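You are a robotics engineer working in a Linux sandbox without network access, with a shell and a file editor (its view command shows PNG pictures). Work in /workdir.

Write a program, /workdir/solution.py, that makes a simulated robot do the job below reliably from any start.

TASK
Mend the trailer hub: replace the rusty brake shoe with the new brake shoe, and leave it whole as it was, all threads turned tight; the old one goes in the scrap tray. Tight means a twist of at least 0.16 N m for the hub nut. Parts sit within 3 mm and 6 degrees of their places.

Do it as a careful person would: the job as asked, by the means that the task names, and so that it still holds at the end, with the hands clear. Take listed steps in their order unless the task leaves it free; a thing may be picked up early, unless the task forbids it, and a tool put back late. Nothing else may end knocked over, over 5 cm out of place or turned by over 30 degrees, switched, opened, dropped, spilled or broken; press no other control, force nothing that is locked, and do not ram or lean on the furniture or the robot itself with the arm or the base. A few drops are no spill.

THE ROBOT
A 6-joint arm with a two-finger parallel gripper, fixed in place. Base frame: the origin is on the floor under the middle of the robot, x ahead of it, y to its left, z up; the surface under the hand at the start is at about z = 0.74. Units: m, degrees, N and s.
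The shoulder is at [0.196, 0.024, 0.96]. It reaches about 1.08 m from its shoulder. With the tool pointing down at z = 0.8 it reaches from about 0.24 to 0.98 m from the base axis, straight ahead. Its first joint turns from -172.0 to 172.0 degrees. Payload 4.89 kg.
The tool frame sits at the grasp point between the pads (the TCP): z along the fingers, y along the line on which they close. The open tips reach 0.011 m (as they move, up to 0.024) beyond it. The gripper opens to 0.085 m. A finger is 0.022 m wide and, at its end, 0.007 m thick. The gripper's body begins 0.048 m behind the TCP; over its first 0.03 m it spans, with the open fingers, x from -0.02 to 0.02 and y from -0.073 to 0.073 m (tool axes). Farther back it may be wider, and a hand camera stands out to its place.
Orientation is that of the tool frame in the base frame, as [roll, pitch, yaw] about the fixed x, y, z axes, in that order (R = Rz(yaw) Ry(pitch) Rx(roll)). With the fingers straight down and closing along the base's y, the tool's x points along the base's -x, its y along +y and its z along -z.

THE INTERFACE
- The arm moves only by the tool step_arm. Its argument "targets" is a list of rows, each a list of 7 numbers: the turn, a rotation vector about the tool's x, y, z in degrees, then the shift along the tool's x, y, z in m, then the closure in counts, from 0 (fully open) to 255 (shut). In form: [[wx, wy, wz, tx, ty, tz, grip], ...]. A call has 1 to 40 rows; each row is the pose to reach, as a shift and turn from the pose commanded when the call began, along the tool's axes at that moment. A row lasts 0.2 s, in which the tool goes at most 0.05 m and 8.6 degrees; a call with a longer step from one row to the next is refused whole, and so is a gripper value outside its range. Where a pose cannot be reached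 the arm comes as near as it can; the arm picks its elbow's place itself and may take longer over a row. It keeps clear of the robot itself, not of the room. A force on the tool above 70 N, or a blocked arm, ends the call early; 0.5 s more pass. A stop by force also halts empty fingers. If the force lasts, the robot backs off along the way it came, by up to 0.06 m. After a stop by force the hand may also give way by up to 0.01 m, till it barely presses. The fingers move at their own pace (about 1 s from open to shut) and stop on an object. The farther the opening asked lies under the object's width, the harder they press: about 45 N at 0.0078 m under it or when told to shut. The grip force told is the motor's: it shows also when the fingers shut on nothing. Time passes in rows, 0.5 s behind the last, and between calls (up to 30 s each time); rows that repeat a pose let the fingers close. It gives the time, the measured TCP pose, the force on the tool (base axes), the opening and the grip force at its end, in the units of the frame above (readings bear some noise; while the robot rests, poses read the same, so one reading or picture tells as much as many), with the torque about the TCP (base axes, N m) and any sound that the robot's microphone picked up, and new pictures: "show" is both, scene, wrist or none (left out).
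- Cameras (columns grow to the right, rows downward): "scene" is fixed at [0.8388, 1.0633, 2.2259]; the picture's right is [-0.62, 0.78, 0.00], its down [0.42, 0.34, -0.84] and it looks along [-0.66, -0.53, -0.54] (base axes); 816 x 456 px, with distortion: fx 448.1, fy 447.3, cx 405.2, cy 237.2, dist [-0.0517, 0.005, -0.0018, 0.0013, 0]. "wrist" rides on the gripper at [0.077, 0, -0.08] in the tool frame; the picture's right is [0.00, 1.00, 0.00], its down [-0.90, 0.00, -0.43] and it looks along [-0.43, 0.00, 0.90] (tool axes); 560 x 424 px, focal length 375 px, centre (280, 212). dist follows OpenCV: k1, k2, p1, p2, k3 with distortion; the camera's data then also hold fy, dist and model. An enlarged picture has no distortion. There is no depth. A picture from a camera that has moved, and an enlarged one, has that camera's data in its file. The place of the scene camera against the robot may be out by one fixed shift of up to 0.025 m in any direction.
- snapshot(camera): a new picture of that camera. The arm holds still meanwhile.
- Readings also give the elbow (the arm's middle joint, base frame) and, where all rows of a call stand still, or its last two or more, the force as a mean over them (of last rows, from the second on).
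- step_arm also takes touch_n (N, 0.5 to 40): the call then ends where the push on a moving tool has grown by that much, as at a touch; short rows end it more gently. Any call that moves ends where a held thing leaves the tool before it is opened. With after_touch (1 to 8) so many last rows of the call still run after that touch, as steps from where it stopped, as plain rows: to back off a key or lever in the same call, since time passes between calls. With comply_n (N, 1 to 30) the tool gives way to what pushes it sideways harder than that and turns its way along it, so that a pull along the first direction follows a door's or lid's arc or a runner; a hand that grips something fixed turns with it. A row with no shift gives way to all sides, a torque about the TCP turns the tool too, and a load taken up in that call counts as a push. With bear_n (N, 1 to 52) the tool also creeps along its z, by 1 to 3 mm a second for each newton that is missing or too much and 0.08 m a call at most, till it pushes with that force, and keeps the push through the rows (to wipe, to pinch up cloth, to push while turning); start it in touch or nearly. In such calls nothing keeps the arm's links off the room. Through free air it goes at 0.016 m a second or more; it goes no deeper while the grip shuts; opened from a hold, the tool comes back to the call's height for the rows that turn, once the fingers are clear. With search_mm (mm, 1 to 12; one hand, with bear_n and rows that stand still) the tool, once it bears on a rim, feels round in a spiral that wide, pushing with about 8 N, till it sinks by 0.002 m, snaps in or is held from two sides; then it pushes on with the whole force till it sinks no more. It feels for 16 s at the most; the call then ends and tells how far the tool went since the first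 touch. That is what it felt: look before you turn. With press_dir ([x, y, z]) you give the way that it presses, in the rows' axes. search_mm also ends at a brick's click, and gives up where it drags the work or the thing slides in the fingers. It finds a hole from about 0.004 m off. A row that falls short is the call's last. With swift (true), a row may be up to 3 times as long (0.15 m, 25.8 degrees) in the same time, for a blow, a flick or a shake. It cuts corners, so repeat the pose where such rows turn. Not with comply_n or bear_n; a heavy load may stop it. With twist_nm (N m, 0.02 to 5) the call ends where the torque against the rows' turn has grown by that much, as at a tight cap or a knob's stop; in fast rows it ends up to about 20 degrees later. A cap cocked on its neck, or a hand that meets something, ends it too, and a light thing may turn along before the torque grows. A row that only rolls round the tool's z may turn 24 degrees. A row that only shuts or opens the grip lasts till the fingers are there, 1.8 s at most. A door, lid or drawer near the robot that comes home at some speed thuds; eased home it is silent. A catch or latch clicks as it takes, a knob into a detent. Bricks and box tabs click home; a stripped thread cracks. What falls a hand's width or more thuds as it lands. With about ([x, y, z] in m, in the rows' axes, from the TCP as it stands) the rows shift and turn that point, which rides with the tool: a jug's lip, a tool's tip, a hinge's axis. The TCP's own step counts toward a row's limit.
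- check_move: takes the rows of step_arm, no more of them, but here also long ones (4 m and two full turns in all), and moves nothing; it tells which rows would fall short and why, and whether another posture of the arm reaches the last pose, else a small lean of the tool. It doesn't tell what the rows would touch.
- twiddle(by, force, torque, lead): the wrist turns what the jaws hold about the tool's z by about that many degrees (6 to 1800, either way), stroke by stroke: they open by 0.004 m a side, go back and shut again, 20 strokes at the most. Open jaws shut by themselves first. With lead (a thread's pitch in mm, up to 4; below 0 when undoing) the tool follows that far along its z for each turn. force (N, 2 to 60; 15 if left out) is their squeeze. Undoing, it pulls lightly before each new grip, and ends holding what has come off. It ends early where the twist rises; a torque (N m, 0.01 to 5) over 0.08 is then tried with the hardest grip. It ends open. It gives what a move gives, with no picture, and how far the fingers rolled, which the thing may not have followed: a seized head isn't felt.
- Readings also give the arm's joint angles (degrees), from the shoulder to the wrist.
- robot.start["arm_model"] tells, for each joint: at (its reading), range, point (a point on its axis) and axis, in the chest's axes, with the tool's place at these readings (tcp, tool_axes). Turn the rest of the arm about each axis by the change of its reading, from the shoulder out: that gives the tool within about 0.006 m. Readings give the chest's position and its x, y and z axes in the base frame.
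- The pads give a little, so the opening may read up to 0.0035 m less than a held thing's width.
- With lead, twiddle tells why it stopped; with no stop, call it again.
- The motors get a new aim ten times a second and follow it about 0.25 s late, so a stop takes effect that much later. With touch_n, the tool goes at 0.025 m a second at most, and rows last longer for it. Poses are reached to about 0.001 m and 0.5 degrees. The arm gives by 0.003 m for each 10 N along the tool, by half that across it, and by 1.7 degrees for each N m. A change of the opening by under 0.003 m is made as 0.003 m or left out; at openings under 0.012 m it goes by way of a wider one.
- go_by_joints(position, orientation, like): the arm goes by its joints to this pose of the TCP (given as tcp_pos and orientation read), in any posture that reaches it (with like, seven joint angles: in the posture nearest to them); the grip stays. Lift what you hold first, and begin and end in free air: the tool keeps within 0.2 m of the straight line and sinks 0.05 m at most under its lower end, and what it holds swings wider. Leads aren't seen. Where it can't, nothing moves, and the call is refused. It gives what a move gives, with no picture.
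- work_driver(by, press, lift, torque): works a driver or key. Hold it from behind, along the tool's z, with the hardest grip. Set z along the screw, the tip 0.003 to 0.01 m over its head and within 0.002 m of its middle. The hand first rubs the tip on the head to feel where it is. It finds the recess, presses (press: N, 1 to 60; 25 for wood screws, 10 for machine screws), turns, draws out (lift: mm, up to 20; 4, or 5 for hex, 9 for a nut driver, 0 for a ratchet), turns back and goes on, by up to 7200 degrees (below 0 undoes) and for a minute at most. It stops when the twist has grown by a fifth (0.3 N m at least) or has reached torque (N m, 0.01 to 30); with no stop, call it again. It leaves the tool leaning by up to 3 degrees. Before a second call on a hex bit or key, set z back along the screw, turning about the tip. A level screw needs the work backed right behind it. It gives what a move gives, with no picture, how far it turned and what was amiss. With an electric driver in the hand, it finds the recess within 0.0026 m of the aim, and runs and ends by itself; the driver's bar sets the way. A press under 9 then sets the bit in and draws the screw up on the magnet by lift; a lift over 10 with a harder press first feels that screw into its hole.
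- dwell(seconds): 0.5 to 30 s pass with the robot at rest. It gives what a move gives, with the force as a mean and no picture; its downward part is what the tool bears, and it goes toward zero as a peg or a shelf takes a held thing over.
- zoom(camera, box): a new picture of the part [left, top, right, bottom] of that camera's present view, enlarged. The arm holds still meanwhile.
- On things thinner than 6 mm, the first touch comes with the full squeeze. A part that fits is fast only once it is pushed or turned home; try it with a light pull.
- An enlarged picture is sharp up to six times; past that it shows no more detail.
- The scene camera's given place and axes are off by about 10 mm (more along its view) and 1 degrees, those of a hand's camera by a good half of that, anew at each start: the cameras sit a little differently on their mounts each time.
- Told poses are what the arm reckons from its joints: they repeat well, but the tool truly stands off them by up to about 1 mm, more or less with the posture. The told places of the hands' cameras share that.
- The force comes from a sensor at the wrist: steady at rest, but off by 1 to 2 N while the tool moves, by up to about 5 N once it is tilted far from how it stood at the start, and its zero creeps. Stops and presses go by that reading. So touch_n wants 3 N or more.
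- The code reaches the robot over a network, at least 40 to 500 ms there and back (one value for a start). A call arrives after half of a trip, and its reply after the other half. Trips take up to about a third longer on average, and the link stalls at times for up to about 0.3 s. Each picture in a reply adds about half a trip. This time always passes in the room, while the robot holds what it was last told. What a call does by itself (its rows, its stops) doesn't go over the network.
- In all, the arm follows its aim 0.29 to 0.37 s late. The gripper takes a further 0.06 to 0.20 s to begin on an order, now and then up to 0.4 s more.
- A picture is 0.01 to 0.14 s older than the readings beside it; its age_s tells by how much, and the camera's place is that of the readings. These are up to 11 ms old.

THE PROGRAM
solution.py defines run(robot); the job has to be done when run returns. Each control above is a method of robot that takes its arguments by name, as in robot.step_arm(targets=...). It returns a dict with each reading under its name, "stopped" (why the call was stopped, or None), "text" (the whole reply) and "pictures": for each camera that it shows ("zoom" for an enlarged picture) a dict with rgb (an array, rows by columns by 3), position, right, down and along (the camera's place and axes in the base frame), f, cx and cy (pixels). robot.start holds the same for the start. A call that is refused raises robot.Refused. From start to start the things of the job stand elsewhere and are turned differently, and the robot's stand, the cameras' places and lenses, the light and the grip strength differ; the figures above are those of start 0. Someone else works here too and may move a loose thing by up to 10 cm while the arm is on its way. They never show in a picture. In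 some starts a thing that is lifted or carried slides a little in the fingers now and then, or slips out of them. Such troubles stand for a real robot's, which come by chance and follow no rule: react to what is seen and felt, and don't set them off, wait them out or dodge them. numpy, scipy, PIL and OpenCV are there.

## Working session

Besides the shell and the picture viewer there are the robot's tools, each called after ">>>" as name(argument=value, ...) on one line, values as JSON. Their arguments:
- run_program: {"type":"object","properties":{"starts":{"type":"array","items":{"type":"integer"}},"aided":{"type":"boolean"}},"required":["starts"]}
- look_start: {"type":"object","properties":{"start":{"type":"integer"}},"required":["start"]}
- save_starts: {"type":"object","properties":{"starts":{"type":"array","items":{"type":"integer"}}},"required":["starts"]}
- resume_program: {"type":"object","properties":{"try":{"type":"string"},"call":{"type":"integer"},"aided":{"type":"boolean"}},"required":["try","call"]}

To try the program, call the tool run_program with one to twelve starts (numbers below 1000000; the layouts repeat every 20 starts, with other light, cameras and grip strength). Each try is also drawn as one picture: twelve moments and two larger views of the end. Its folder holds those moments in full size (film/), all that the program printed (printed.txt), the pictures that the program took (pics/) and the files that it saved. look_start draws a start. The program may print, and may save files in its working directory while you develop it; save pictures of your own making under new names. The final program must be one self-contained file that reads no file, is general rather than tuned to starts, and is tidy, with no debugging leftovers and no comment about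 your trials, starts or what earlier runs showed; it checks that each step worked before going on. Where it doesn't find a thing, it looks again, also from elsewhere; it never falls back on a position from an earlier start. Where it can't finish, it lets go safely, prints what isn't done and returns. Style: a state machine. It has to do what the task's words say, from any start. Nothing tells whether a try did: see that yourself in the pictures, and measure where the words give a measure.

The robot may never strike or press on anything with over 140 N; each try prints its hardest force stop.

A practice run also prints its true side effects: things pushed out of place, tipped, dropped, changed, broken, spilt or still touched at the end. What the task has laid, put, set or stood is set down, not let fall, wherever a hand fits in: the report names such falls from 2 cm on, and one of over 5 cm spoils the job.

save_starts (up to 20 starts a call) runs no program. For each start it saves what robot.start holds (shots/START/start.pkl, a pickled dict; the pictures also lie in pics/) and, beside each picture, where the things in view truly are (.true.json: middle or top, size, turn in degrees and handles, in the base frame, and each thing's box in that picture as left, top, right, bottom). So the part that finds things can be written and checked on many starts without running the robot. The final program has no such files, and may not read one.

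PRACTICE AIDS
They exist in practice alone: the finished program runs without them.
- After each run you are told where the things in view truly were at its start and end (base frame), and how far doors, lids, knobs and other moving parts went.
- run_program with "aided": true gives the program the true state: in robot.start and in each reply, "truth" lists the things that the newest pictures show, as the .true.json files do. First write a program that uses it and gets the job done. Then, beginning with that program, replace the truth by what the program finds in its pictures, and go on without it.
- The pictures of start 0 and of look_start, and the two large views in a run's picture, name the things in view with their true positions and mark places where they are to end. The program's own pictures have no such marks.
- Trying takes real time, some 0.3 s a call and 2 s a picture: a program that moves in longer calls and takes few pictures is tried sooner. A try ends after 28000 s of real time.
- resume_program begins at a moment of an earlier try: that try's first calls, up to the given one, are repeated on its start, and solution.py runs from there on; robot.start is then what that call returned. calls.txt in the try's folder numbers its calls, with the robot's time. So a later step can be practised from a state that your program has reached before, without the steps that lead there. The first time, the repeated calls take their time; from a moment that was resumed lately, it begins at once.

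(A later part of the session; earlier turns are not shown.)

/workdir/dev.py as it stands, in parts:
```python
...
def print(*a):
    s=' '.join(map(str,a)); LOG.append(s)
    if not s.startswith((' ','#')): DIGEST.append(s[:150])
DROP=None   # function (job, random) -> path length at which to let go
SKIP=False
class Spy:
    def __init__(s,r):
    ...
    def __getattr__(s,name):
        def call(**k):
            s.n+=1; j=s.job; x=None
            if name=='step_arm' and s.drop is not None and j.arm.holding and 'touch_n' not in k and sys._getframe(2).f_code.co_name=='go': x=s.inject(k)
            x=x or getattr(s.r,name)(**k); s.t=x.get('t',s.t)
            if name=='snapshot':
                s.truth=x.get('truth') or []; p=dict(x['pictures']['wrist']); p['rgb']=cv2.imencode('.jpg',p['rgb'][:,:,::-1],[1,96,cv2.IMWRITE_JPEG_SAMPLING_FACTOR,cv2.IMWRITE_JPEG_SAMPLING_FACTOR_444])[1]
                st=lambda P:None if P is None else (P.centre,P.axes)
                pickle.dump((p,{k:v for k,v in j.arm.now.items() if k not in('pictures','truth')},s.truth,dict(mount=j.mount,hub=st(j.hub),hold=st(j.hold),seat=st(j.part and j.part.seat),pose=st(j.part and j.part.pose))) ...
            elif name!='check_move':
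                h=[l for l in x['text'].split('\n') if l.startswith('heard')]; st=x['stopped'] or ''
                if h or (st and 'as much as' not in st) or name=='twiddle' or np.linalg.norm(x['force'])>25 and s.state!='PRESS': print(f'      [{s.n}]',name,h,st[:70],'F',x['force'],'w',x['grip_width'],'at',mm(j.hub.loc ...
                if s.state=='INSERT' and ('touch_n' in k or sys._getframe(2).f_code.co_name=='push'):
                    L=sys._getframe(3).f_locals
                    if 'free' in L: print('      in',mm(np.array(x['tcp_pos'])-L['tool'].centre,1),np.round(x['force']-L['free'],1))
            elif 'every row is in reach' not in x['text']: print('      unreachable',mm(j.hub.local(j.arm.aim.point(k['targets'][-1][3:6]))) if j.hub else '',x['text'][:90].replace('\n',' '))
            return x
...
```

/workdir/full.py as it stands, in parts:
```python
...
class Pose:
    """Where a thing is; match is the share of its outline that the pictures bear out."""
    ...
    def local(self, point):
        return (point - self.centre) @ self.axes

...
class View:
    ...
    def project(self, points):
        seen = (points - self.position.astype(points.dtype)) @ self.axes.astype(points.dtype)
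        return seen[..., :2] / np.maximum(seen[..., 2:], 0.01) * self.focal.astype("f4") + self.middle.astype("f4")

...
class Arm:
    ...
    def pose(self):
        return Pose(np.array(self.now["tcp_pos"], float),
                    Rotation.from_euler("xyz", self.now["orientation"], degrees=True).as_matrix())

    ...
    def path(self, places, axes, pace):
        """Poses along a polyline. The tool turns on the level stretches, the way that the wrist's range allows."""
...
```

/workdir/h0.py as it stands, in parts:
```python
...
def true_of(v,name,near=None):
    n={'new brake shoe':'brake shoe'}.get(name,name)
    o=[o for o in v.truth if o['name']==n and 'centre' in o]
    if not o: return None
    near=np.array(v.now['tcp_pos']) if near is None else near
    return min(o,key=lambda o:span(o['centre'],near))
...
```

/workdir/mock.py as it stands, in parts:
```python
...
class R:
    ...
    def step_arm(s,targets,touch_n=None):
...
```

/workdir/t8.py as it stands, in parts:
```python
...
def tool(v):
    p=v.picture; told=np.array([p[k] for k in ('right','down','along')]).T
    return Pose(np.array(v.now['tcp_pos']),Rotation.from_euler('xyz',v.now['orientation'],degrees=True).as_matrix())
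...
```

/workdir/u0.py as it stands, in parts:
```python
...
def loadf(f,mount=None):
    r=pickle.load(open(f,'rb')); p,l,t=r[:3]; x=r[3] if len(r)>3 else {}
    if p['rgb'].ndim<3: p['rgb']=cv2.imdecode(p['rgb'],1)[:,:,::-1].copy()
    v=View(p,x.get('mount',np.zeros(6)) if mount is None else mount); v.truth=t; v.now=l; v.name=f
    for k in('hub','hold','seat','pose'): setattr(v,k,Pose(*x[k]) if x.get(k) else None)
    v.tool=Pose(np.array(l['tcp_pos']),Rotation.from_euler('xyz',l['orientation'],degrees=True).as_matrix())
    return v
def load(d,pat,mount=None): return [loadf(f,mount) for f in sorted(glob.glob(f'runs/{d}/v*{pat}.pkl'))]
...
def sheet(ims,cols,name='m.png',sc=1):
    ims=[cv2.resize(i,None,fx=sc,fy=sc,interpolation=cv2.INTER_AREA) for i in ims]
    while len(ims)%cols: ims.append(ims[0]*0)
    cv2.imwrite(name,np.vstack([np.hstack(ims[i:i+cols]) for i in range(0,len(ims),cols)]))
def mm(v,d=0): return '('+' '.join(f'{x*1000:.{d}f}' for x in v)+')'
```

```bash
cd /workdir && cat h1.py h2.py h3.py pk.py mock.py mock2.py ed.py; df -h . | tail -1
```

```text
import sys
from h0 import *
from multiprocessing import Pool
def one(f):
    v=loadf(f); name=name_of(v)
    if name=='scrap tray':
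        p=Tray(); b=Bench(v.hub,[p],Drum().mount(v.hub,0,0)); o=tru2=[o for o in v.truth if o['name']=='shoe scrap']
        if not o: return None
        me={'centre':np.array(o[0]['top'])+.011*UP,'tilt':0}
    else:
        p,b,me=setup(v,name)
        if me is None: return None
        if v.seat is not None and np.linalg.norm(err(name,v.seat,me))<.004: return None
    t=time.time(); R=b.search(v,p,[]); t=time.time()-t
    px=v.project(np.array(me['centre']))
    return name,f"{f[5:-4].replace('_start',' '):50} px{px.round(0)} tt{me['tilt']:3} {t:4.1f}s "+' '.join(f"{mm(err(name,r,me))} t{r.tilt:.0f} {r.match:.2f}/{r.score:.2f}" for r in R[:1]+[r for r in R if np.linalg.norm(err(name,r,me))>.02][:1]), bool(R) and np.linalg.norm(err(name,R[0],me))<.008 and R[0].match>.7,t
if __name__=='__main__':
    F=sorted(f for pat in sys.argv[2:] for f in glob.glob(pat))
    with Pool(2) as P: R=[r for r in P.map(one,F,1) if r]
    for n in dict.fromkeys(r[0] for r in R):
        rs=[r for r in R if r[0]==n]; print(n,sum(r[2] for r in rs),'/',len(rs),'%.1fs'%np.mean([r[3] for r in rs]))
        for r in rs:
            if not r[2] or sys.argv[1]=='all': print('   ',r[1])
import sys,re
from h0 import *
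from multiprocessing import Pool
def one(fs):
    V=[loadf(f) for f in fs]; name=name_of(V[0]); p,b,me=setup(V[-1],name)
    if me is None: return None
    J=Job.__new__(Job); J.part,J.bench,J.mirages=p,b,[]
    t=time.time()
    if FRESH:
        R=[r for r in b.search(V[0],p,[]) if r.match>.7]
        if not R: return name,f'{fs[0]} not found',False,0
        p.pose=p.face_up(R[0])
    else: p.pose=V[1].pose
    e0=err(name,p.pose,me)
    r=J.measure(V); t=time.time()-t; e=err(name,r,me)
    ms=[p.fit([view], r, 0.0003, rounds=2).match for view in V]
    return name,f"{fs[0][5:-4].replace('_start',' '):46} tt{me['tilt']:3} {t:4.1f}s {mm(e0)}->{mm(e,1)} t{r.tilt:.0f} {r.match:.2f}/{r.score:.2f} {np.round(ms,2)}", np.linalg.norm(e)<.0025 and abs(min(r.tilt,180-r.tilt)-min(me['tilt'],180-me['tilt']))<6,t
FRESH=sys.argv[2]=='fresh'
if __name__=='__main__':
    S=[]
    for pat in sys.argv[3:]:
        d,_,part=pat.partition(':')
        for run in sorted(glob.glob('runs/'+d)):
            F=sorted(glob.glob(run+'/v*.pkl'))
            for i,f in enumerate(F):
                if 'APPROACH' in f and 'LOCATE' in F[i-1] and part in f: S.append([F[i-1],f]+[g for g in F[i+1:i+2] if 'APPROACH' in g])
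    with Pool(2) as P: R=[r for r in P.map(one,S,1) if r]
    for n in dict.fromkeys(r[0] for r in R):
        rs=[r for r in R if r[0]==n]; print(n,sum(r[2] for r in rs),'/',len(rs),'%.1fs'%np.mean([r[3] for r in rs]))
        for r in rs:
            if not r[2] or sys.argv[1]=='all': print('   ',r[1])
import sys
from h0 import *
ims=[]
for f in sorted(f for pat in sys.argv[3:] for f in glob.glob(pat)):
    v=loadf(f); name=name_of(v); p,b,me=setup(v,name)
    R=b.search(v,p,[])
    if R and me: print(f[5:-4],me['tilt'],*[f"{mm(err(name,r,me))} t{r.tilt:.0f} {r.match:.2f}/{r.score:.2f}" for r in R[:2]])
    ims.append(draw(v,p.outline_at(R[0].axes),R[0]) if R else pic(v))
sheet(ims,int(sys.argv[1]),sc=float(sys.argv[2]))
import sys
from u0 import *
sheet([pic(loadf(f)) for f in sys.argv[3:]],int(sys.argv[1]),sc=float(sys.argv[2]))
import sys,pickle,glob,time
G={}; exec(compile(''.join(open(f).read() for f in sorted(glob.glob('src/*.py'))),'full.py','exec'),G); globals().update(G)
open('full.py','w').write(''.join(open(f).read() for f in sorted(glob.glob('src/*.py'))))
class R:
    class Refused(Exception): pass
    def __init__(s,n):
        s.start=pickle.load(open(f'shots/{n}/start.pkl','rb')); s.P=Pose(np.array(s.start['tcp_pos']),Rotation.from_euler('xyz',s.start['orientation'],degrees=True).as_matrix())
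        s.t=0; s.calls=0; s.w=FULL_OPENING; s.j6=s.start['joint angles'][6]; s.j1=s.start['joint angles'][0]; s.turned=0; s.pics=0; s.room=1
    def rep(s,stopped=None,text=''):
        return {'stopped':stopped,'text':text,'tcp_pos':s.P.centre,'orientation':Rotation.from_matrix(s.P.axes).as_euler('xyz',degrees=True),'force':[0,0,0],'grip_width':s.w,'joint angles':[s.j1,0,0,0,0,0,s.j6]}
    def step_arm(s,targets,touch_n=None):
        s.calls+=1; P0=s.P; prev=P0; st=sys._getframe(3).f_code.co_name if sys._getframe(2).f_code.co_name!='x' else ''
        assert 1<=len(targets)<=40
        for r in targets:
            P=P0.carry(Pose(np.array(r[3:6]),Rotation.from_rotvec(r[:3],degrees=True).as_matrix())); d=prev.relate(P); rv=Rotation.from_matrix(d.axes).as_rotvec(degrees=True)
            assert np.linalg.norm(d.centre)<=.05 and (np.linalg.norm(rv)<=8.6 or np.linalg.norm(rv[:2])<.01 and abs(rv[2])<=24),(d,rv)
            j1=J.arm.posture(P)[0]; s.j6+=wrap(j1-s.j1)-wrap(yaw_of(P.axes)-yaw_of(prev.axes)); s.j1=j1; assert abs(s.j6)<175.5,s.j6
            w=FULL_OPENING*(1-r[6]/255)
            if J.grasp and s.state in('GRIP','LOOSEN','INSERT','SET_DOWN'): w=max(w,J.grasp.width)
            s.t+=.2+abs(w-s.w)*10; s.w=w; prev=P
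            if J.bench and not touch_n and s.state not in('PRESS','LOOSEN'):
                room=hand_room(P,w,J.bench.posts(J.part))
                if room<s.room: s.room=room
        s.t+=.8; s.P=prev
        if touch_n and s.state!='GRIP':
            s.P=prev.shifted({'CALIBRATE':.02,'SET_DOWN':.01,'INSERT':.004,'PRESS':.003}[s.state]*UP); return s.rep('changed by as much as was asked')
        if s.state=='PRESS': return s.rep(None,'heard: snap')
        return s.rep()
    def check_move(s,targets):
        s.calls+=1; s.t+=.3; P=s.P.point(targets[-1][3:6]); return {'text':'every row is in reach' if span(P,J.arm.base)<.9 else 'no'}
    def twiddle(s,**k): s.t+=60; s.w=.045; return s.rep('rose to the torque')
    def snapshot(s,camera):
        s.pics+=1; s.t+=.5; p=dict(s.start['pictures']['wrist']); p['position']=s.P.point([.077,0,-.08]); A=s.P.axes
        p['right'],p['down'],p['along']=A@[0,1,0],A@[-.9,0,-.43],A@[-.43,0,.9]; return {'pictures':{'wrist':p}}
HUB=upright([.665,-.283,.745],45)
def fit_(views,colour,outline,pose,*a,**k):
    ok=not(colour=='rust' and r.state=='SURVEY' and abs(wrap(pose.yaw-45))<90); return Pose(pose.centre,pose.axes,1.*ok,1.*ok)
def search_(view,part,levels,possible):
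    possible(view.position+view.rays(np.array([[100.,100],[200,200]]))*.2,levels[0])
    p={None:HUB.carry(upright([0,0,.0825])),'brake drum':HUB.carry(upright([0,0,.0825])),'scrap tray':HUB.carry(upright([.335,.075,.015])),'new brake shoe':HUB.carry(upright(np.array([.19,.06,.0165])-polar(.0485,SY),SY))}[part.name]; p.match=p.score=1; return [p]
SY=float(sys.argv[1]) if len(sys.argv)>1 else 200
G['fit']=fit_; G['search']=search_; G['calibrate']=lambda s,g:(np.zeros(6),g,.2)
r=R(1); J=Job(r)
for st in State:
    n=st.name.lower()
    if hasattr(Job,n):
        def w(f,st):
            def g(self):
                r.state=st.name; r.room=1; t=time.time(); x=f(self)
                if st.name in('SET_DOWN','INSERT','GRIP') or r.room<.006 or time.time()-t>.5: print(f'{r.t:5.0f} {st.name:9} {self.part and self.part.name}',HUB.local(r.P.centre).round(3),'yaw %.0f room %.3f cpu %.1f'%(wrap(yaw_of(r.P.axes)-45),r.room,time.time()-t))
                return x
            return g
        setattr(Job,n,w(getattr(Job,n),st))
J.run(); print(r.t,r.calls,r.pics)
import sys,pickle,glob,time
G={'__name__':'builtins'}; exec(compile(open('/workdir/solution.py').read(),'solution.py','exec'),G); globals().update(G)
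#.write(''.join(open(f).read() for f in sorted(glob.glob('src/*.py'))))
class R:
    class Refused(Exception): pass
    def __init__(s,n):
        s.start=pickle.load(open(f'shots/{n}/start.pkl','rb')); s.P=Pose(np.array(s.start['tcp_pos']),Rotation.from_euler('xyz',s.start['orientation'],degrees=True).as_matrix())
        s.t=0; s.calls=0; s.w=FULL_OPENING; s.j6=s.start['joint angles'][6]; s.j1=s.start['joint angles'][0]; s.turned=0; s.pics=0; s.room=1
    def rep(s,stopped=None,text=''):
        return {'t':s.t,'stopped':stopped,'text':text,'tcp_pos':s.P.centre,'orientation':Rotation.from_matrix(s.P.axes).as_euler('xyz',degrees=True),'force':[0,0,0],'grip_width':s.w,'joint angles':[s.j1,0,0,0,0,0,s.j6]}
    def step_arm(s,targets,touch_n=None):
        s.calls+=1; P0=s.P; prev=P0
        assert 1<=len(targets)<=40
        for r in targets:
            P=P0.carry(Pose(np.array(r[3:6]),Rotation.from_rotvec(r[:3],degrees=True).as_matrix())); d=prev.relate(P); rv=Rotation.from_matrix(d.axes).as_rotvec(degrees=True)
            assert np.linalg.norm(d.centre)<=.05 and (np.linalg.norm(rv)<=8.6 or np.linalg.norm(rv[:2])<.01 and abs(rv[2])<=24),(d,rv)
            j1=J.arm.posture(P)[0]; s.j6+=wrap(j1-s.j1)-wrap(yaw_of(P.axes)-yaw_of(prev.axes)); s.j1=j1; assert abs(s.j6)<175.5,s.j6
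            w=FULL_OPENING*(1-r[6]/255)
            if J.grasp and s.state in('GRIP','LOOSEN','INSERT','SET_DOWN'): w=max(w,J.grasp.width)
            s.t+=.2+abs(w-s.w)*10; s.w=w; prev=P
            if J.bench and not touch_n and s.state not in('PRESS','LOOSEN'):
                room=hand_room(P,w,J.bench.posts(J.part))
                if room<s.room: s.room=room
        s.t+=.8; s.P=prev
        if touch_n and s.state!='GRIP':
            s.P=prev.shifted({'CALIBRATE':.02,'SET_DOWN':.01,'INSERT':.004,'PRESS':.003}[s.state]*UP); return s.rep('changed by as much as was asked')
        if s.state=='PRESS': return s.rep(None,'heard: snap')
        return s.rep()
    def check_move(s,targets):
        s.calls+=1; s.t+=.3; P=s.P.point(targets[-1][3:6]); return {'t':s.t,'text':'every row is in reach' if span(P,J.arm.base)<.9 else 'no'}
    def twiddle(s,**k): s.t+=60; s.w=.045; return s.rep('rose to the torque')
    def snapshot(s,camera):
        s.pics+=1; s.t+=.5; p=dict(s.start['pictures']['wrist']); p['position']=s.P.point([.077,0,-.08]); A=s.P.axes
        p['right'],p['down'],p['along']=A@[0,1,0],A@[-.9,0,-.43],A@[-.43,0,.9]; return {'pictures':{'wrist':p}}
HUB=upright([.665,-.283,.745],45)
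def fit_(views,colour,outline,pose,*a,**k):
    ok=not(colour=='rust' and r.state=='SURVEY' and abs(wrap(pose.yaw-45))<90); return Pose(pose.centre,pose.axes,1.*ok,1.*ok)
def search_(view,part,levels,possible):
    possible(view.position+view.rays(np.array([[100.,100],[200,200]]))*.2,levels[0])
    p={None:HUB.carry(upright([0,0,.0825])),'brake drum':HUB.carry(upright([0,0,.0825])),'scrap tray':HUB.carry(upright([.335,.075,.015])),'new brake shoe':HUB.carry(upright(np.array([.19,.06,.0165])-polar(.0485,SY),SY))}[part.name]; p.match=p.score=1; return [p]
SY=float(sys.argv[1]) if len(sys.argv)>1 else 200
G['_fit']=fit_; G['_search']=search_; G['_calibrate']=lambda s,g:(np.zeros(6),g,.2)
r=R(1); import os; os.makedirs('/tmp/mk',exist_ok=True); os.chdir('/tmp/mk')
def prep(j,spy):
    global J; J=j; R.state=property(lambda s:spy.state)
G['prepare']=prep; G['run'](r)
def rep(f,a,b):
    s=open('src/'+f).read(); assert s.count(a)==1,(f,a,s.count(a)); open('src/'+f,'w').write(s.replace(a,b))
def between(f,a,b,new):
    s=open('src/'+f).read(); i=s.index(a); j=s.index(b,i); open('src/'+f,'w').write(s[:i]+new+s[j:])
/dev/vda        252G  2.5G   79G   4% /
```

```bash
cd /workdir && sed -n 510,580p runs/041_start146/calls.txt | cut -c1-220; tail -3 runs/041_start146/calls.txt | cut -c1-200; ls runs/041_start146/v1[01]*; cat runs/041_start146/printed.txt | head -5; ls runs/041_start146/film
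```

```text
510 1463.5 s step_arm
511 1463.9 s check_move
512 1464.2 s check_move
513 1466.0 s step_arm
514 1468.1 s step_arm
515 1468.5 s check_move
516 1476.5 s step_arm
517 1476.8 s snapshot
518 1477.5 s check_move
519 1477.9 s check_move
520 1478.2 s check_move
521 1481.4 s step_arm
522 1481.7 s snapshot
523 1484.9 s step_arm
524 1485.2 s snapshot
525 1506.2 s check_move
526 1508.4 s step_arm
527 1510.4 s step_arm
528 1512.6 s step_arm
529 1513.9 s step_arm
530 1514.3 s check_move
531 1514.6 s check_move
532 1521.4 s step_arm
533 1523.0 s step_arm
534 1525.0 s step_arm
535 1525.3 s check_move
536 1528.7 s step_arm
537 1529.1 s snapshot
538 1538.2 s check_move
539 1538.6 s check_move
540 1539.0 s check_move
541 1547.2 s step_arm
542 1547.5 s snapshot
543 1550.7 s step_arm
544 1551.0 s snapshot
545 1572.3 s check_move
546 1574.2 s step_arm
547 1576.8 s step_arm
548 1578.6 s step_arm
549 1579.9 s step_arm
550 1580.5 s check_move
551 1580.8 s check_move
552 1589.8 s step_arm
553 1591.7 s step_arm
554 1594.2 s step_arm
555 1595.6 s step_arm
556 1596.3 s check_move
557 1596.6 s check_move
558 1600.5 s step_arm
559 1603.0 s step_arm
560 1604.8 s step_arm
561 1605.2 s check_move
562 1609.6 s step_arm
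563 1609.9 s snapshot
564 1614.1 s check_move
565 1614.5 s check_move
566 1614.8 s check_move
567 1621.4 s step_arm
568 1621.8 s snapshot
569 1624.9 s step_arm
570 1625.2 s snapshot
571 1638.6 s check_move
572 1641.0 s step_arm
573 1643.0 s step_arm
574 1644.5 s step_arm
575 1646.0 s step_arm
576 1646.4 s check_move
577 1646.7 s check_move
578 1653.1 s step_arm
579 1656.5 s step_arm
580 1658.7 s step_arm
33258 46832.6 s step_arm
33259 46834.1 s step_arm
33260 46835.4 s step_arm
runs/041_start146/v100_APPROACH_new-brake-shoe.pkl
runs/041_start146/v101_LOCATE_new-brake-shoe.pkl
runs/041_start146/v102_LOCATE_new-brake-shoe.pkl
runs/041_start146/v103_APPROACH_new-brake-shoe.pkl
runs/041_start146/v104_APPROACH_new-brake-shoe.pkl
runs/041_start146/v105_LOCATE_return-spring.pkl
runs/041_start146/v106_APPROACH_return-spring.pkl
runs/041_start146/v107_APPROACH_return-spring.pkl
runs/041_start146/v108_LOCATE_return-spring.pkl
runs/041_start146/v109_APPROACH_return-spring.pkl
runs/041_start146/v110_APPROACH_return-spring.pkl
runs/041_start146/v111_LOCATE_return-spring.pkl
runs/041_start146/v112_APPROACH_return-spring.pkl
runs/041_start146/v113_APPROACH_return-spring.pkl
00_0s.png
01_706s.png
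02_2581s.png
03_4788s.png
04_8876s.png
05_12080s.png
06_16438s.png
07_22366s.png
08_30433s.png
09_35497s.png
10_41404s.png
11_46836s.png
```

```bash
cd /workdir && sed -n 581,612p runs/041_start146/calls.txt | cut -c1-220; python - <<'E'
from u0 import *
for f in sorted(glob.glob('runs/041_start146/v11*'))+sorted(glob.glob('runs/041_start146/v10[5-9]*')):
    v=loadf(f); print(f[-40:],mm(v.hub.local(v.tool.centre)),v.now['joint angles'],v.now['orientation'], v.pose and (mm(v.hub.local(v.pose.centre)),round(v.pose.tilt)))
print(v.hub.centre,v.hub.yaw)
import pickle; s=pickle.load(open('shots/1/start.pkl','rb')); print(s['arm_model'])
E
```

```text
581 1659.1 s check_move
582 1662.0 s step_arm
583 1663.3 s step_arm
584 1664.7 s step_arm
585 1666.1 s step_arm
586 1667.4 s step_arm
587 1668.8 s step_arm
588 1670.3 s step_arm
589 1671.6 s step_arm
590 1673.0 s step_arm
591 1674.4 s step_arm
592 1675.8 s step_arm
593 1677.2 s step_arm
594 1678.5 s step_arm
595 1679.9 s step_arm
596 1681.3 s step_arm
597 1682.7 s step_arm
598 1684.1 s step_arm
599 1686.4 s step_arm
600 1687.9 s step_arm
601 1689.4 s step_arm
602 1690.8 s step_arm
603 1692.1 s step_arm
604 1693.5 s step_arm
605 1694.8 s step_arm
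606 1696.2 s step_arm
607 1697.5 s step_arm
608 1698.9 s step_arm
609 1700.3 s step_arm
610 1701.7 s step_arm
611 1703.0 s step_arm
612 1704.4 s step_arm
start146/v110_APPROACH_return-spring.pkl (-10 97 117) [-26.5, 26.6, 0.0, 100.6, 127.4, 90.2, -94.2] [-179.8, -0.2, -112.3] ('(-7 124 17)', 138)
1_start146/v111_LOCATE_return-spring.pkl (-321 60 135) [-58.1, 19.3, 0.0, 108.1, 127.4, 89.7, 76.9] [-180.0, -0.3, 45.0] ('(-320 60 5)', 112)
start146/v112_APPROACH_return-spring.pkl (-313 68 76) [-57.4, 24.2, 0.0, 112.3, 136.4, 90.1, -129.7] [179.9, 0.0, -107.7] ('(-304 66 8)', 122)
start146/v113_APPROACH_return-spring.pkl (-313 68 76) [-57.3, 24.2, 0.0, 112.3, 136.5, 90.1, -69.3] [-179.9, -0.1, -168.0] ('(-304 66 8)', 122)
1_start146/v105_LOCATE_return-spring.pkl (149 172 135) [-10.5, 29.9, 0.0, 91.7, 121.5, 89.9, -2.5] [179.9, -0.1, 172.0] ('(149 172 10)', 83)
start146/v106_APPROACH_return-spring.pkl (146 170 78) [-10.8, 34.3, 0.0, 94.6, 128.8, 90.0, -61.8] [179.9, 0.0, -129.0] ('(149 172 10)', 83)
start146/v107_APPROACH_return-spring.pkl (146 170 78) [-10.8, 34.2, 0.0, 94.7, 128.9, 90.1, -1.7] [-179.9, 0.0, 170.9] ('(149 172 10)', 83)
1_start146/v108_LOCATE_return-spring.pkl (-18 108 135) [-27.1, 23.6, 0.0, 101.8, 125.4, 90.0, 112.4] [-180.0, 0.0, 40.6] ('(-18 108 16)', 37)
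start146/v109_APPROACH_return-spring.pkl (-10 97 117) [-26.6, 26.6, 0.0, 100.5, 127.2, 89.9, -154.6] [-179.9, -0.1, -52.0] ('(-7 124 17)', 138)
[ 0.73518921 -0.21255825  0.7454    ] 45.05018510631133
{'at': [-35.78, -2.82, 0.0, 97.07, 94.3, 90.0, -35.8], 'range': [[-170.0, 170.0], [-95.0, 112.0], [0.0, 0.0], [2.0, 164.0], [-66.0, 273.0], [-170.0, 170.0], [-175.0, 175.0]], 'point': [[0.06, 0.0, 0.0], [0.1407, 0.1119, 0.0], [0.1407, 0.1119, 0.0], [0.0471, 0.0179, 0.4245], [0.3643, -0.2107, 0.3954], [0.4385, -0.1076, 0.3954], [0.5197, -0.1662, 0.2955]], 'axis': [[0.0, 0.0, 1.0], [0.5847, 0.8112, 0.0], [0.0, 0.0, 0.0], [0.5847, 0.8112, 0.0], [-0.5847, -0.8112, 0.0], [-0.8112, 0.5847, -0.0009], [0.0007, -0.0006, -1.0]], 'slides': [False, False, False, False, False, False, False], 'tcp': [0.5198, -0.1663, 0.1535], 'tool_axes': [[-1.0, -0.0003, -0.0007], [-0.0003, 1.0, -0.0006], [0.0007, -0.0006, -1.0]]}
```

View /workdir/runs/041_start146/film/02_2581s.png

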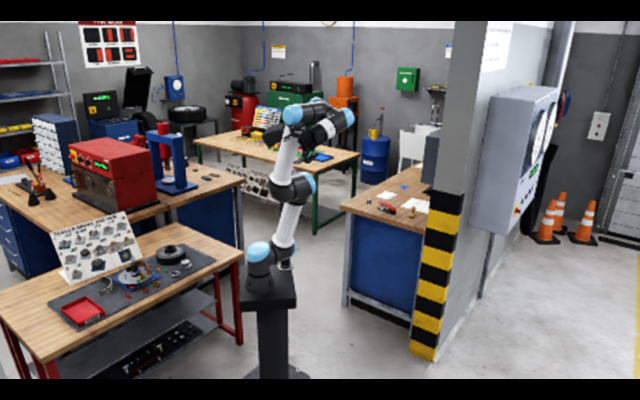

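```bash
cd /workdir && cat > solution.py <<'E'
def run(robot):
    s=robot.start
    print(s['stopped'], s['text'][:900])
    for k in range(2):
        x=robot.step_arm(targets=[[0,0,0,0,0,0,60],[0,0,0,0,0,-.02,60],[0,0,0,0,0,-.04,60]])
        print('----',x['stopped'],x['text'][:700])
    raise SystemExit('probe only')
E
```

```text
(no output)
```

>>> resume_program(try="041_start146", call=582, aided=true)

```text
start 146: the program crashed; ended at 1665 s after 2 calls; force stops 0; side effects: brake shoe b on the floor; picture: runs/042_start146/film.png
truly, at the start (base frame, m): brake shoe middle [0.793, -0.027, 0.761], turned -135.0 degrees; brake drum middle [0.735, -0.212, 0.815], turned -135.0 degrees; dust cap middle [0.735, -0.212, 0.87], turned -135.0 degrees; shoe scrap top [0.919, 0.078, 0.749], turned -135.0 degrees
truly, at the end (base frame, m): brake shoe middle [0.874, -0.139, 0.761], turned -168.0 degrees; return spring middle [0.735, -0.104, 0.758], turned -180.0 degrees; return spring middle [0.739, -0.039, 0.749], turned 135.0 degrees; large bearing middle [0.735, -0.212, 0.79], turned -135.0 degrees; spacer tube middle [0.735, -0.212, 0.823], turned -135.0 degrees; brake drum middle [0.584, -0.429, 0.783], turned -135.0 degrees; small bearing middle [0.525, -0.229, 0.752], turned -135.0 degrees; thrust washer middle [0.658, -0.089, 0.748], turned -141.0 degrees; steady cap middle [0.704, -0.139, 0.782], turned -34.0 degrees; steady cap middle [0.589, -0.274, 0.75], turned 13.0 degrees; hub nut middle [0.612, -0.135, 0.753], turned 105.0 degrees; dust cap middle [0.481, -0.304, 0.769], turned -135.0 degrees; rusty brake shoe middle [0.7, -0.246, 0.803], turned -131.0 degrees; shoe scrap top [0.919, 0.078, 0.749], turned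 -135.0 degrees; scrap tray middle [0.919, 0.078, 0.76], turned -135.0 degrees; stub axle stand middle [0.735, -0.212, 0.816], turned -135.0 degrees
None t: 1662.0
tcp_pos: [0.7721, -0.0033, 0.9355]
orientation: [-179.9, -59.6, -134.9]
force: [2.3, -1.7, 0.4]
wrist_torque: [0.05, 0.1, -0.35]
grip_width: 0.0852
gripper_force: 0.1
joint angles: [0.7, 75.5, 0.0, 4.4, 29.3, 127.2, -26.4]
elbow: [0.4709, 0.0119, 1.0671]
out of reach, approached as far as the arm can: row 6 (row 6: joint 3 at its end (1 is at the shoulder); short by 0.03 m and 0.0 degrees)
joints allow a turn about the tool's z of: [200.0, -140.0]
chest position: [-0.0, -0.0001, 0.9599]
chest axes: [[1.0, 0.0, 0.0], [0.0, 1.0, 0.0], [0.0, 0.0, 1.0]]
---- None t: 1663.7
tcp_pos: [0.7722, -0.0022, 0.9367]
orientation: [-179.9, -59.6, -134.8]
force: [2.3, -2.4, 0.5]
wrist_torque: [0.11, 0.08, -0.42]
grip_width: 0.0652
gripper_force: 0.1
joint angles: [0.8, 76.0, 0.0, 3.1, 28.6, 127.1, -26.4]
elbow: [0.4719, 0.0129, 1.0631]
out of reach, approached as far as the arm can: row 2 (row 2: joint 3 at its end (1 is at the shoulder); short by 0.019 m and 0.0 degrees)
joints allow a turn about the tool's z of: [200.0, -140.0]
chest position: [-0.0, -0.0001, 0.9599]
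chest axes: [[1.0, 0.0, 0.0], [0.0, 1.0, 0.0], [0.0, 0.0, 1.0]]
---- None t: 1665.0
tcp_pos: [0.7733, -0.0009, 0.9374]
orientation: [-179.6, -59.3, -135.0]
force: [2.2, -2.0, 0.4]
wrist_torque: [0.07, 0.07, -0.36]
grip_width: 0.0652
gripper_force: 0.0
joint angles: [0.9, 76.9, 0.0, 1.1, 27.8, 127.1, -26.5]
elbow: [0.4742, 0.0141, 1.0562]
out of reach, approached as far as the arm can: row 2 (row 2: joint 3 at its end (1 is at the shoulder); short by 0.019 m and 0.0 degrees)
joints allow a turn about the tool's z of: [200.0, -140.0]
chest position: [-0.0, -0.0001, 0.9599]
chest axes: [[1.0, 0.0, 0.0], [0.0, 1.0, 0.0], [0.0, 0.0, 1.0]]
probe only
```

```bash
cd /workdir; grep -B3 -A3 "left the fingers" runs/035*/log.txt | cut -c1-200 | head -70; python pk.py 3 0.8 runs/041_start146/v04[2-7]*
```

```text
grep: runs/035*/log.txt: No such file or directory
```

View /workdir/m.png

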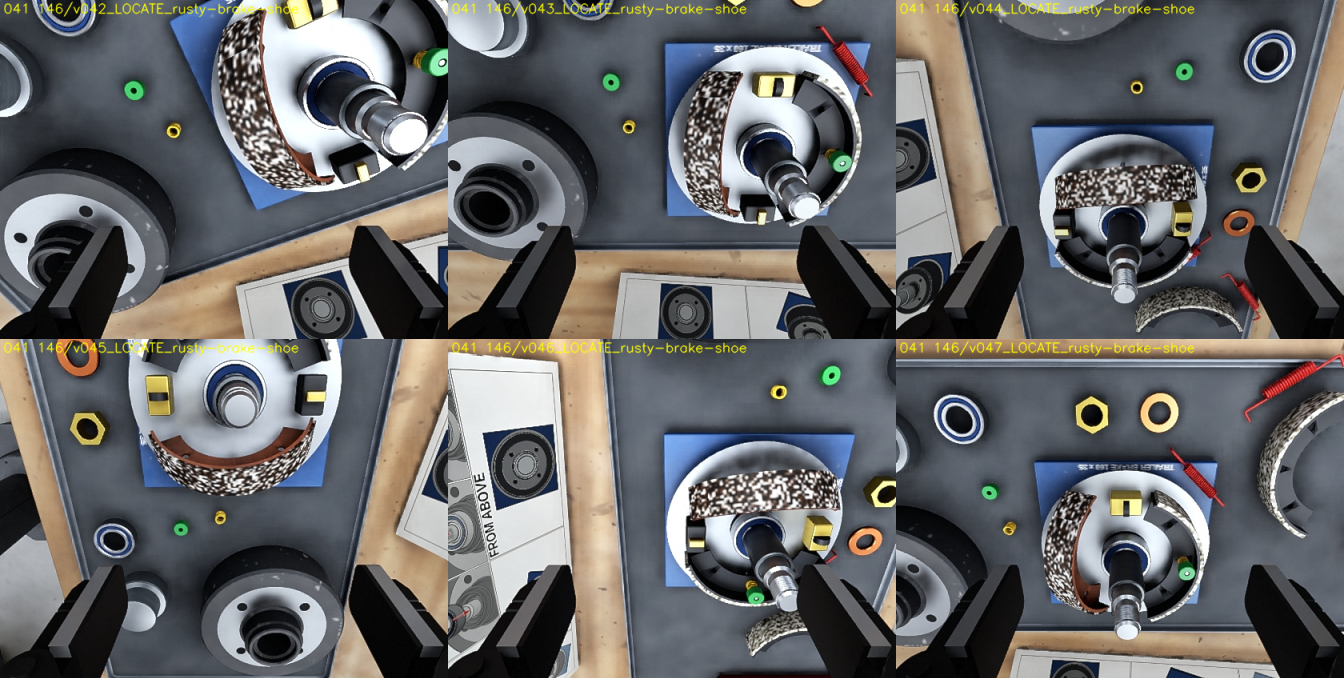

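```bash
cd /workdir && python - <<'E'
from h0 import *
import os
last=None
for run in sorted(glob.glob('runs/0[2-4]*')):
    seen={}
    for f in sorted(glob.glob(run+'/v*shoe.pkl')):
        try: r=pickle.load(open(f,'rb'))
        except Exception: continue
        if len(r)<4 or not r[3].get('hub'): continue
        hub=Pose(*r[3]['hub'])
        for o in r[2]:
            if 'brake shoe' in o['name'] and 'centre' in o and 3<o['tilt']<177:
                seen.setdefault((o['name'],o['tilt'],mm(hub.local(np.array(o['centre'])))),[]).append(os.path.basename(f)[1:4])
    for k,v in seen.items(): print(run[5:],k,v[0],v[-1],len(v))
E
grep -h "DROP.*shoe" runs/*/log.txt runs/*/printed.txt | sort | uniq | wc -l; grep -B4 -A3 "left the fingers" runs/03[1-5]*/printed.txt | grep -v "unreach" | cut -c6-190 | head -90; cat collect.py | head -70
```

```text
035_start136 ('rusty brake shoe', 90, '(-38 53 62)') 034 060 22
041_start100 ('rusty brake shoe', 7, '(-131 20 21)') 044 046 3
041_start100 ('brake shoe', 5, '(122 142 21)') 051 053 3
041_start143 ('rusty brake shoe', 17, '(-97 57 25)') 037 039 3
041_start146 ('rusty brake shoe', 58, '(-49 1 58)') 042 104 51
041_start146 ('brake shoe', 90, '(586 414 -715)') 086 104 19
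041_start152 ('rusty brake shoe', 90, '(-131 116 31)') 047 049 3
7
035_start103/printed.txt-#14 scrap the rusty brake shoe t=331 call=207
035_start103/printed.txt-  LOCATE v31 1.00/0.46d0.6t0 seated err(-1 -1 0) true tilt 0
035_start103/printed.txt-  GRIP w=0.0068 yaw 70 cost 0.0 fits False
035_start103/printed.txt-      [215] step_arm [] stopped in row 4: the held thing left the tool; the commanded pose is  F [0.4, 0.0, -0.2] w 0.0 at (-69 25 115)
035_start103/printed.txt:scrap the rusty brake shoe: it has left the fingers
035_start103/printed.txt-  RECOVER v32 (-69 25 155)
035_start103/printed.txt-  LOCATE v32 1.00/0.43d4.4t0 0.48/0.16d9.2t0 S[1.00/0.46 0.89/0.39] 0.00/0.00d1.1t1 0.75/0.42d0.8t1 (-60 1 50) tilt 2 no truth
035_start103/printed.txt-  APPROACH v34 0.92/0.41d2.2t2 0.91/0.38d0.5t0 1.00/0.43d0.1t0 0.75/0.33d0.3t0 1.00/0.42d0.0t0 (-60 1 46) tilt 0 err(-1 -1 0) true tilt 0

035_start113/printed.txt-  LOCATE v70 1.00/0.69d0.3t0 (33 142 3) tilt 0 err(-0 0 1) true tilt 0
035_start113/printed.txt-  APPROACH v71 1.00/0.56d0.3t3 1.00/0.55d0.1t0 1.00/0.69d0.3t0 1.00/0.49d0.3t0 1.00/0.59d0.0t0 (34 142 3) tilt 0 err(-0 1 1) true tilt 0
035_start113/printed.txt-  GRIP w=0.038 yaw 90 cost 0.0 fits True
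035_start113/printed.txt-      [412] step_arm [] stopped in row 4: the held thing left the tool; the commanded pose is  F [-0.2, -0.3, 0.1] w 0.0 at (30 123 120)
035_start113/printed.txt:fit the thrust washer: it has left the fingers
035_start113/printed.txt-  RECOVER v73 (30 123 160)
035_start113/printed.txt-  LOCATE v73 0.14/0.08d10.0t0 S[1.00/0.69 0.21/0.07] (33 143 6) tilt 1 err(-1 1 4) true tilt 0
035_start113/printed.txt-  APPROACH v74 1.00/0.55d3.4t3 1.00/0.54d0.2t0 1.00/0.67d0.2t0 1.00/0.48d0.4t0 1.00/0.60d0.1t0 (33 142 3) tilt 0 err(-1 0 1) true tilt 0

035_start136/printed.txt-  LOCATE v33 1.00/0.41d0.5t0 seated err(-0 -0 1) true tilt 0
035_start136/printed.txt-  GRIP w=0.0067 yaw 70 cost 0.0 fits False
035_start136/printed.txt-      [226] step_arm [] stopped in row 8: the held thing left the tool; the commanded pose is  F [0.3, -1.0, -0.2] w 0.0 at (11 43 210)
035_start136/printed.txt-  SET_DOWN v34 (11 43 210)
035_start136/printed.txt:scrap the rusty brake shoe: it has left the fingers
035_start136/printed.txt-  RECOVER v34 (11 43 250)
035_start136/printed.txt-  LOCATE v34 0.00/0.00d0.8t0 S[0.38/0.11 0.23/0.10] 0.00/0.01d2.5t0 S[0.36/0.11 0.41/0.10] 0.00/0.01d3.7t0 S[0.42/0.13 0.36/0.11] 0.00/0.00d4.4t0 S[0.45/0.20 0.
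035_start136/printed.txt-Giving up: the rusty brake shoe is nowhere to be seen. Not done: scrap the rusty brake shoe; fit the new brake shoe; fit the return spring; fit the return sprin
import pickle
class C:
    def __init__(s,robot):
        s.r=robot; s.a=Arm(robot); s.n=0; s.T={}
        s.note(robot.start.get('truth'))
    def note(s,t):
        s.t=t or []
        for o in s.t: s.T[o['name']]=o
    def look(s,tag,box=None):
        r=s.r.snapshot(camera='wrist') if box is None else s.r.zoom(camera='wrist',box=box)
        p=r['pictures']['wrist' if box is None else 'zoom']
        pickle.dump((p,{k:v for k,v in s.a.now.items() if k!='pictures'},r.get('truth')),open(f'v{s.n:03d}_{tag}.pkl','wb')); s.n+=1
        if box is None: s.note(r.get('truth'))
        return p
    def zoom(s,tag,p,P,half=50):
        d=np.array(P)-p['position']; z=d@p['along']
        u=p['cx']+p['f']*(d@p['right'])/z; v=p['cy']+p['f']*(d@p['down'])/z
        hw=half*560/424; u=np.clip(u,hw,560-hw); v=np.clip(v,half,424-half)
        return s.look(tag,[int(u-hw),int(v-half),int(u+hw),int(v+half)])
    def near(s,name,P):
        o=[o for o in s.t if o['name']==name]
        return min(o,key=lambda o:span(o['centre'],P)) if o else None
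    def W(s,u,v,h=0): return at_height(s.H,.745)+turn('z',s.U)@[u,v,h]
    def hop(s,P,yaw,h=.19):
        a=s.a; z=.745+h
        a.rise(max(a.place[2],z)); a.go(at_height(P,z),down(s.U+yaw),pace=.03)
        a.go(P,down(s.U+yaw),pace=.03)
    def say(s,tag):
        l=s.a.now; print(tag,'t',l['t'],'h %.4f'%(l['tcp_pos'][2]-.745),'F',l['force'],'w',l['grip_width'],l['gripper_force'],s.a.sounds); s.a.sounds=''
    def grip(s,P,yaw,w,op,tiph,close=0):
        a=s.a; z=.745+tiph+tip_reach(w)
        a.jaws(op); a.go(at_height(P,z+.025),down(s.U+yaw),within=.0004)
        if a.feel(z,pace=.01): s.say('  early touch')
        a.jaws(close)
        if abs(a.opening-w)>.003: s.say('  MISS'); raise Trouble('miss')
        a.held_width=w
    def pull(s,name):
        a=s.a; F=[]
        for k in range(9):
            a.send([[0,0,0,0,0,-.0015]]*2); F.append(a.push)
        print('  pull',name,F,a.sounds); a.sounds=''
    def put(s,P,yaw,tiph,w,op,h=.19):
        a=s.a; z=.745+tiph+tip_reach(w)
        s.hop(at_height(P,z+.02),yaw,h); a.go(at_height(P,z+.012),within=.0004); t=a.feel(z-.005,4)
        a.jaws(op); a.rise(a.place[2]+.04)
    def press(s,name,P,op,h,fmax):
        a=s.a; z=.745+h+tip_reach(op)
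        a.jaws(op); a.go(at_height(P,z+.012),within=.0004); a.feel(z-.003); F=[]
        for k in range(14):
            a.send([[0,0,0,0,0,.003]]*2); F.append((round((a.place[2]-z)*1000,1),a.push,a.sounds)); a.sounds=''
            if a.push>fmax or F[-1][2]: break
        print('  press',name,F); a.rise(.745+.19)
def run(robot):
    s=C(robot); a=s.a
    s.H=np.array(s.T.get('brake drum',s.T.get('stub axle stand'))['centre']); s.U=wrap(s.T.get('stub axle stand',s.T.get('brake drum'))['yaw']+180)
    W=s.W; U=s.U
    a.go(W(0,.04,.33),down(U+90)); s.look('cal')
    for yaw,h,u,v in ((90,.20,0,0),(200,.20,0,0),(200,.28,0,0),(-10,.28,0,0),(-10,.20,0,0),(90,.24,0,-.05)):
        try: a.go(W(u,v,h),down(U+yaw)); s.look('cal')
        except Trouble: print('cal view out of reach',yaw,h)
    a.go(W(.2,.08,.24),down(U+90)); s.look('survey'); a.go(W(-.2,.03,.24)); s.look('survey')
    a.go(W(0,0,.2)); a.jaws(.01); a.go(W(0,0,.185),within=.0004); a.feel(.745+.16); s.say('captouch'); a.rise(.745+.2)
    spots=[(-.155,.14),(-.09,.145),(-.025,.145),(.04,.145),(-.23,.13),(-.31,.12),(.26,-.08),(.19,-.11),(-.37,0),(-.37,-.08)]
    ok=[q for q in spots if a.reaches([W(*q,.19),W(*q,.02)],down(U+90))]; print('spots',ok)
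    parts={'dust cap':(.05,.07,.101,.026,.047),'hub nut':(.03,.046,.124,.003,.016),'thrust washer':(.038,.052,.118,.001,.006),'small bearing':(.047,.06,.103,.007,.015),'brake drum':(.066,.085,.032,.05,.077),'steady cap':(.016,.03,.062,.0015,.01),'steady spring':(.0125,.021,.048,.003,.013)}
    spot={'dust cap':ok[5],'hub nut':ok[0],'thrust washer':ok[1],'small bearing':ok[4],'brake drum':(-.22,-.045),'steady cap':ok[3],'steady spring':ok[2]}
    seat=lambda n:W(-.057,0) if 'steady' in n else W(0,0)
    yawof=lambda n:180 if 'steady' in n else 90
    last={}
    def fetch(n,P,yaw,tiph=None):
```

```bash
cd /workdir && python - <<'E'
s=open('dev.py').read()
s=s.replace("            s.n+=1; j=s.job; x=None\n","            s.n+=1; j=s.job; x=None\n            if s.n>CAP or s.k>CAP/5: raise RuntimeError('call cap')\n")
s=s.replace("SKIP=False\n","SKIP=False; CAP=1400\n")
open('dev.py','w').write(s)
E
python lg.py '041*152' 18 19 20 | head -70
python - <<'E'
from h0 import *
ims=[]
for f in sorted(glob.glob('runs/041_start152/v*steady-cap.pkl')):
    v=loadf(f); o=true_of(v,'steady cap',v.pose.centre if v.pose else None)
    if not o: continue
    x,y=v.project(np.array(o['centre'])); im=cv2.getRectSubPix(v.picture['rgb'][:,:,::-1].copy(),(70,70),(float(x),float(y))); im=cv2.resize(im,(210,210),interpolation=cv2.INTER_CUBIC)
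    cv2.putText(im,f"{f.split('/')[-1][1:4]} t{o['tilt']}",(2,14),0,.5,(0,255,255),1,16); ims.append(im)
sheet(ims,7)
E
```

```text
== 041_start152 END t 1900.7 calls 1041
#18 fit the steady spring t=800 call=454
  LOCATE v77 1.00/.44d.4t0 (-133 17 6) tilt 0 err(-1 1 1) tt 0
  GRIP w=.0125 yaw 180 lean 0 cost .0 fits True
DROP steady spring at (-57 0 131)
fit the steady spring: it has left the fingers
  LOCATE v80 S[1.00/.52] (-140 -13 9) tilt 8 err(-1 1 3) tt 0
  GRIP w=.0129 yaw -105 lean 0 cost .0 fits True
   1x in (0.4 0.3 0.1) [0.1 0.2 0. ]
  INSERT v83 .93/.36d.9t0 (-56 0 115)
  LOCATE v84 .83/.37d2.0t0 seated err(-0 1 1) tt 0
#19 fit the steady cap t=869 call=495
  LOCATE v85 .82/.32d.1t90 (-275 70 8) tilt 90 err(-0 1 1) tt 90
  APPROACH v86 S[1.00/.34] S[1.00/.32] S[.94/.33] (-275 70 8) tilt 90 err(-0 1 1) tt 90
  GRIP w=.0149 yaw 62 lean 0 cost .0 fits False
DROP steady cap at (-275 70 150)
  SET_DOWN v88 (-276 69 203)
fit the steady cap: it has left the fingers
  LOCATE v88 S[1.00/.39] (-304 56 8) tilt 2 err(-1 2 3) tt 180
  GRIP w=.0152 yaw 105 lean 0 cost .0 fits True
   1x in (0.5 -0.6 -0.9) [-0.3  0.   0.2]
  INSERT v91 .85/.27d.8t0 (-57 -1 127)
  PRESS fast False
  LOCATE v92 1.00/.41d.9t0 seated err(-0 1 1) tt 180
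  PRESS fast False
  LOCATE v93 1.00/.39d1.0t0 seated err(-0 2 1) tt 180
  GRIP w=.0152 yaw 180 lean 0 cost .0 fits True
   1x in (-0.2 -1.0 0.3) [ 0.7 -1.   1.3]
  INSERT v94 .82/.23d.6t0 (-57 -1 127)
  PRESS fast False
  LOCATE v95 1.00/.40d.8t0 seated err(-0 1 1) tt 180
  GRIP w=.0149 yaw 180 lean 0 cost .0 fits True
   1x in (-0.2 -1.1 -0.1) [0.9 0.4 0.5]
  INSERT v96 .82/.24d.7t0 (-57 -1 128)
  PRESS fast False
  LOCATE v97 1.00/.37d.7t0 seated err(-1 1 1) tt 180
  GRIP w=.0149 yaw 180 lean 0 cost .0 fits True
   1x in (0.2 -0.5 0.3) [-0.3 -1.2  0.8]
  INSERT v98 .79/.23d.5t0 (-57 -0 129)
  PRESS fast False
  LOCATE v99 1.00/.40d.4t0 seated err(-0 1 1) tt 180
  GRIP w=.0149 yaw 180 lean 0 cost .0 fits True
fit the steady cap: it has left the fingers
  LOCATE v100 1.00/.42d.7t0 seated err(-0 1 1) tt 180
  GRIP w=.0155 yaw 180 lean 0 cost .0 fits True
   1x in (0.4 -0.7 0.2) [0.4 0.6 0.7]
  INSERT v101 .88/.25d1.0t0 (-57 -0 128)
  PRESS fast False
  LOCATE v102 1.00/.41d.7t0 seated err(-1 1 1) tt 180
  GRIP w=.0149 yaw 180 lean 0 cost .0 fits True
   2x in (-0.0 -0.5 7.6) [-1.3 -3.   0.2]
  INSERT v103 .82/.23d1.3t0 (-56 -0 134)
  PRESS fast False
  LOCATE v104 1.00/.39d.4t0 seated err(-0 1 1) tt 180
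  GRIP w=.0149 yaw 180 lean 0 cost .0 fits True
   1x in (0.4 -0.1 0.1) [ 0.2 -0.8  1.1]
  INSERT v105 .79/.24d1.0t0 (-56 0 127)
  PRESS fast False
SKIP fit the steady cap too many attempts
#20 fit the return spring t=1134 call=669
  LOCATE v106 .97/.45d1.1t0 seated err(-1 2 -0) tt 0
```

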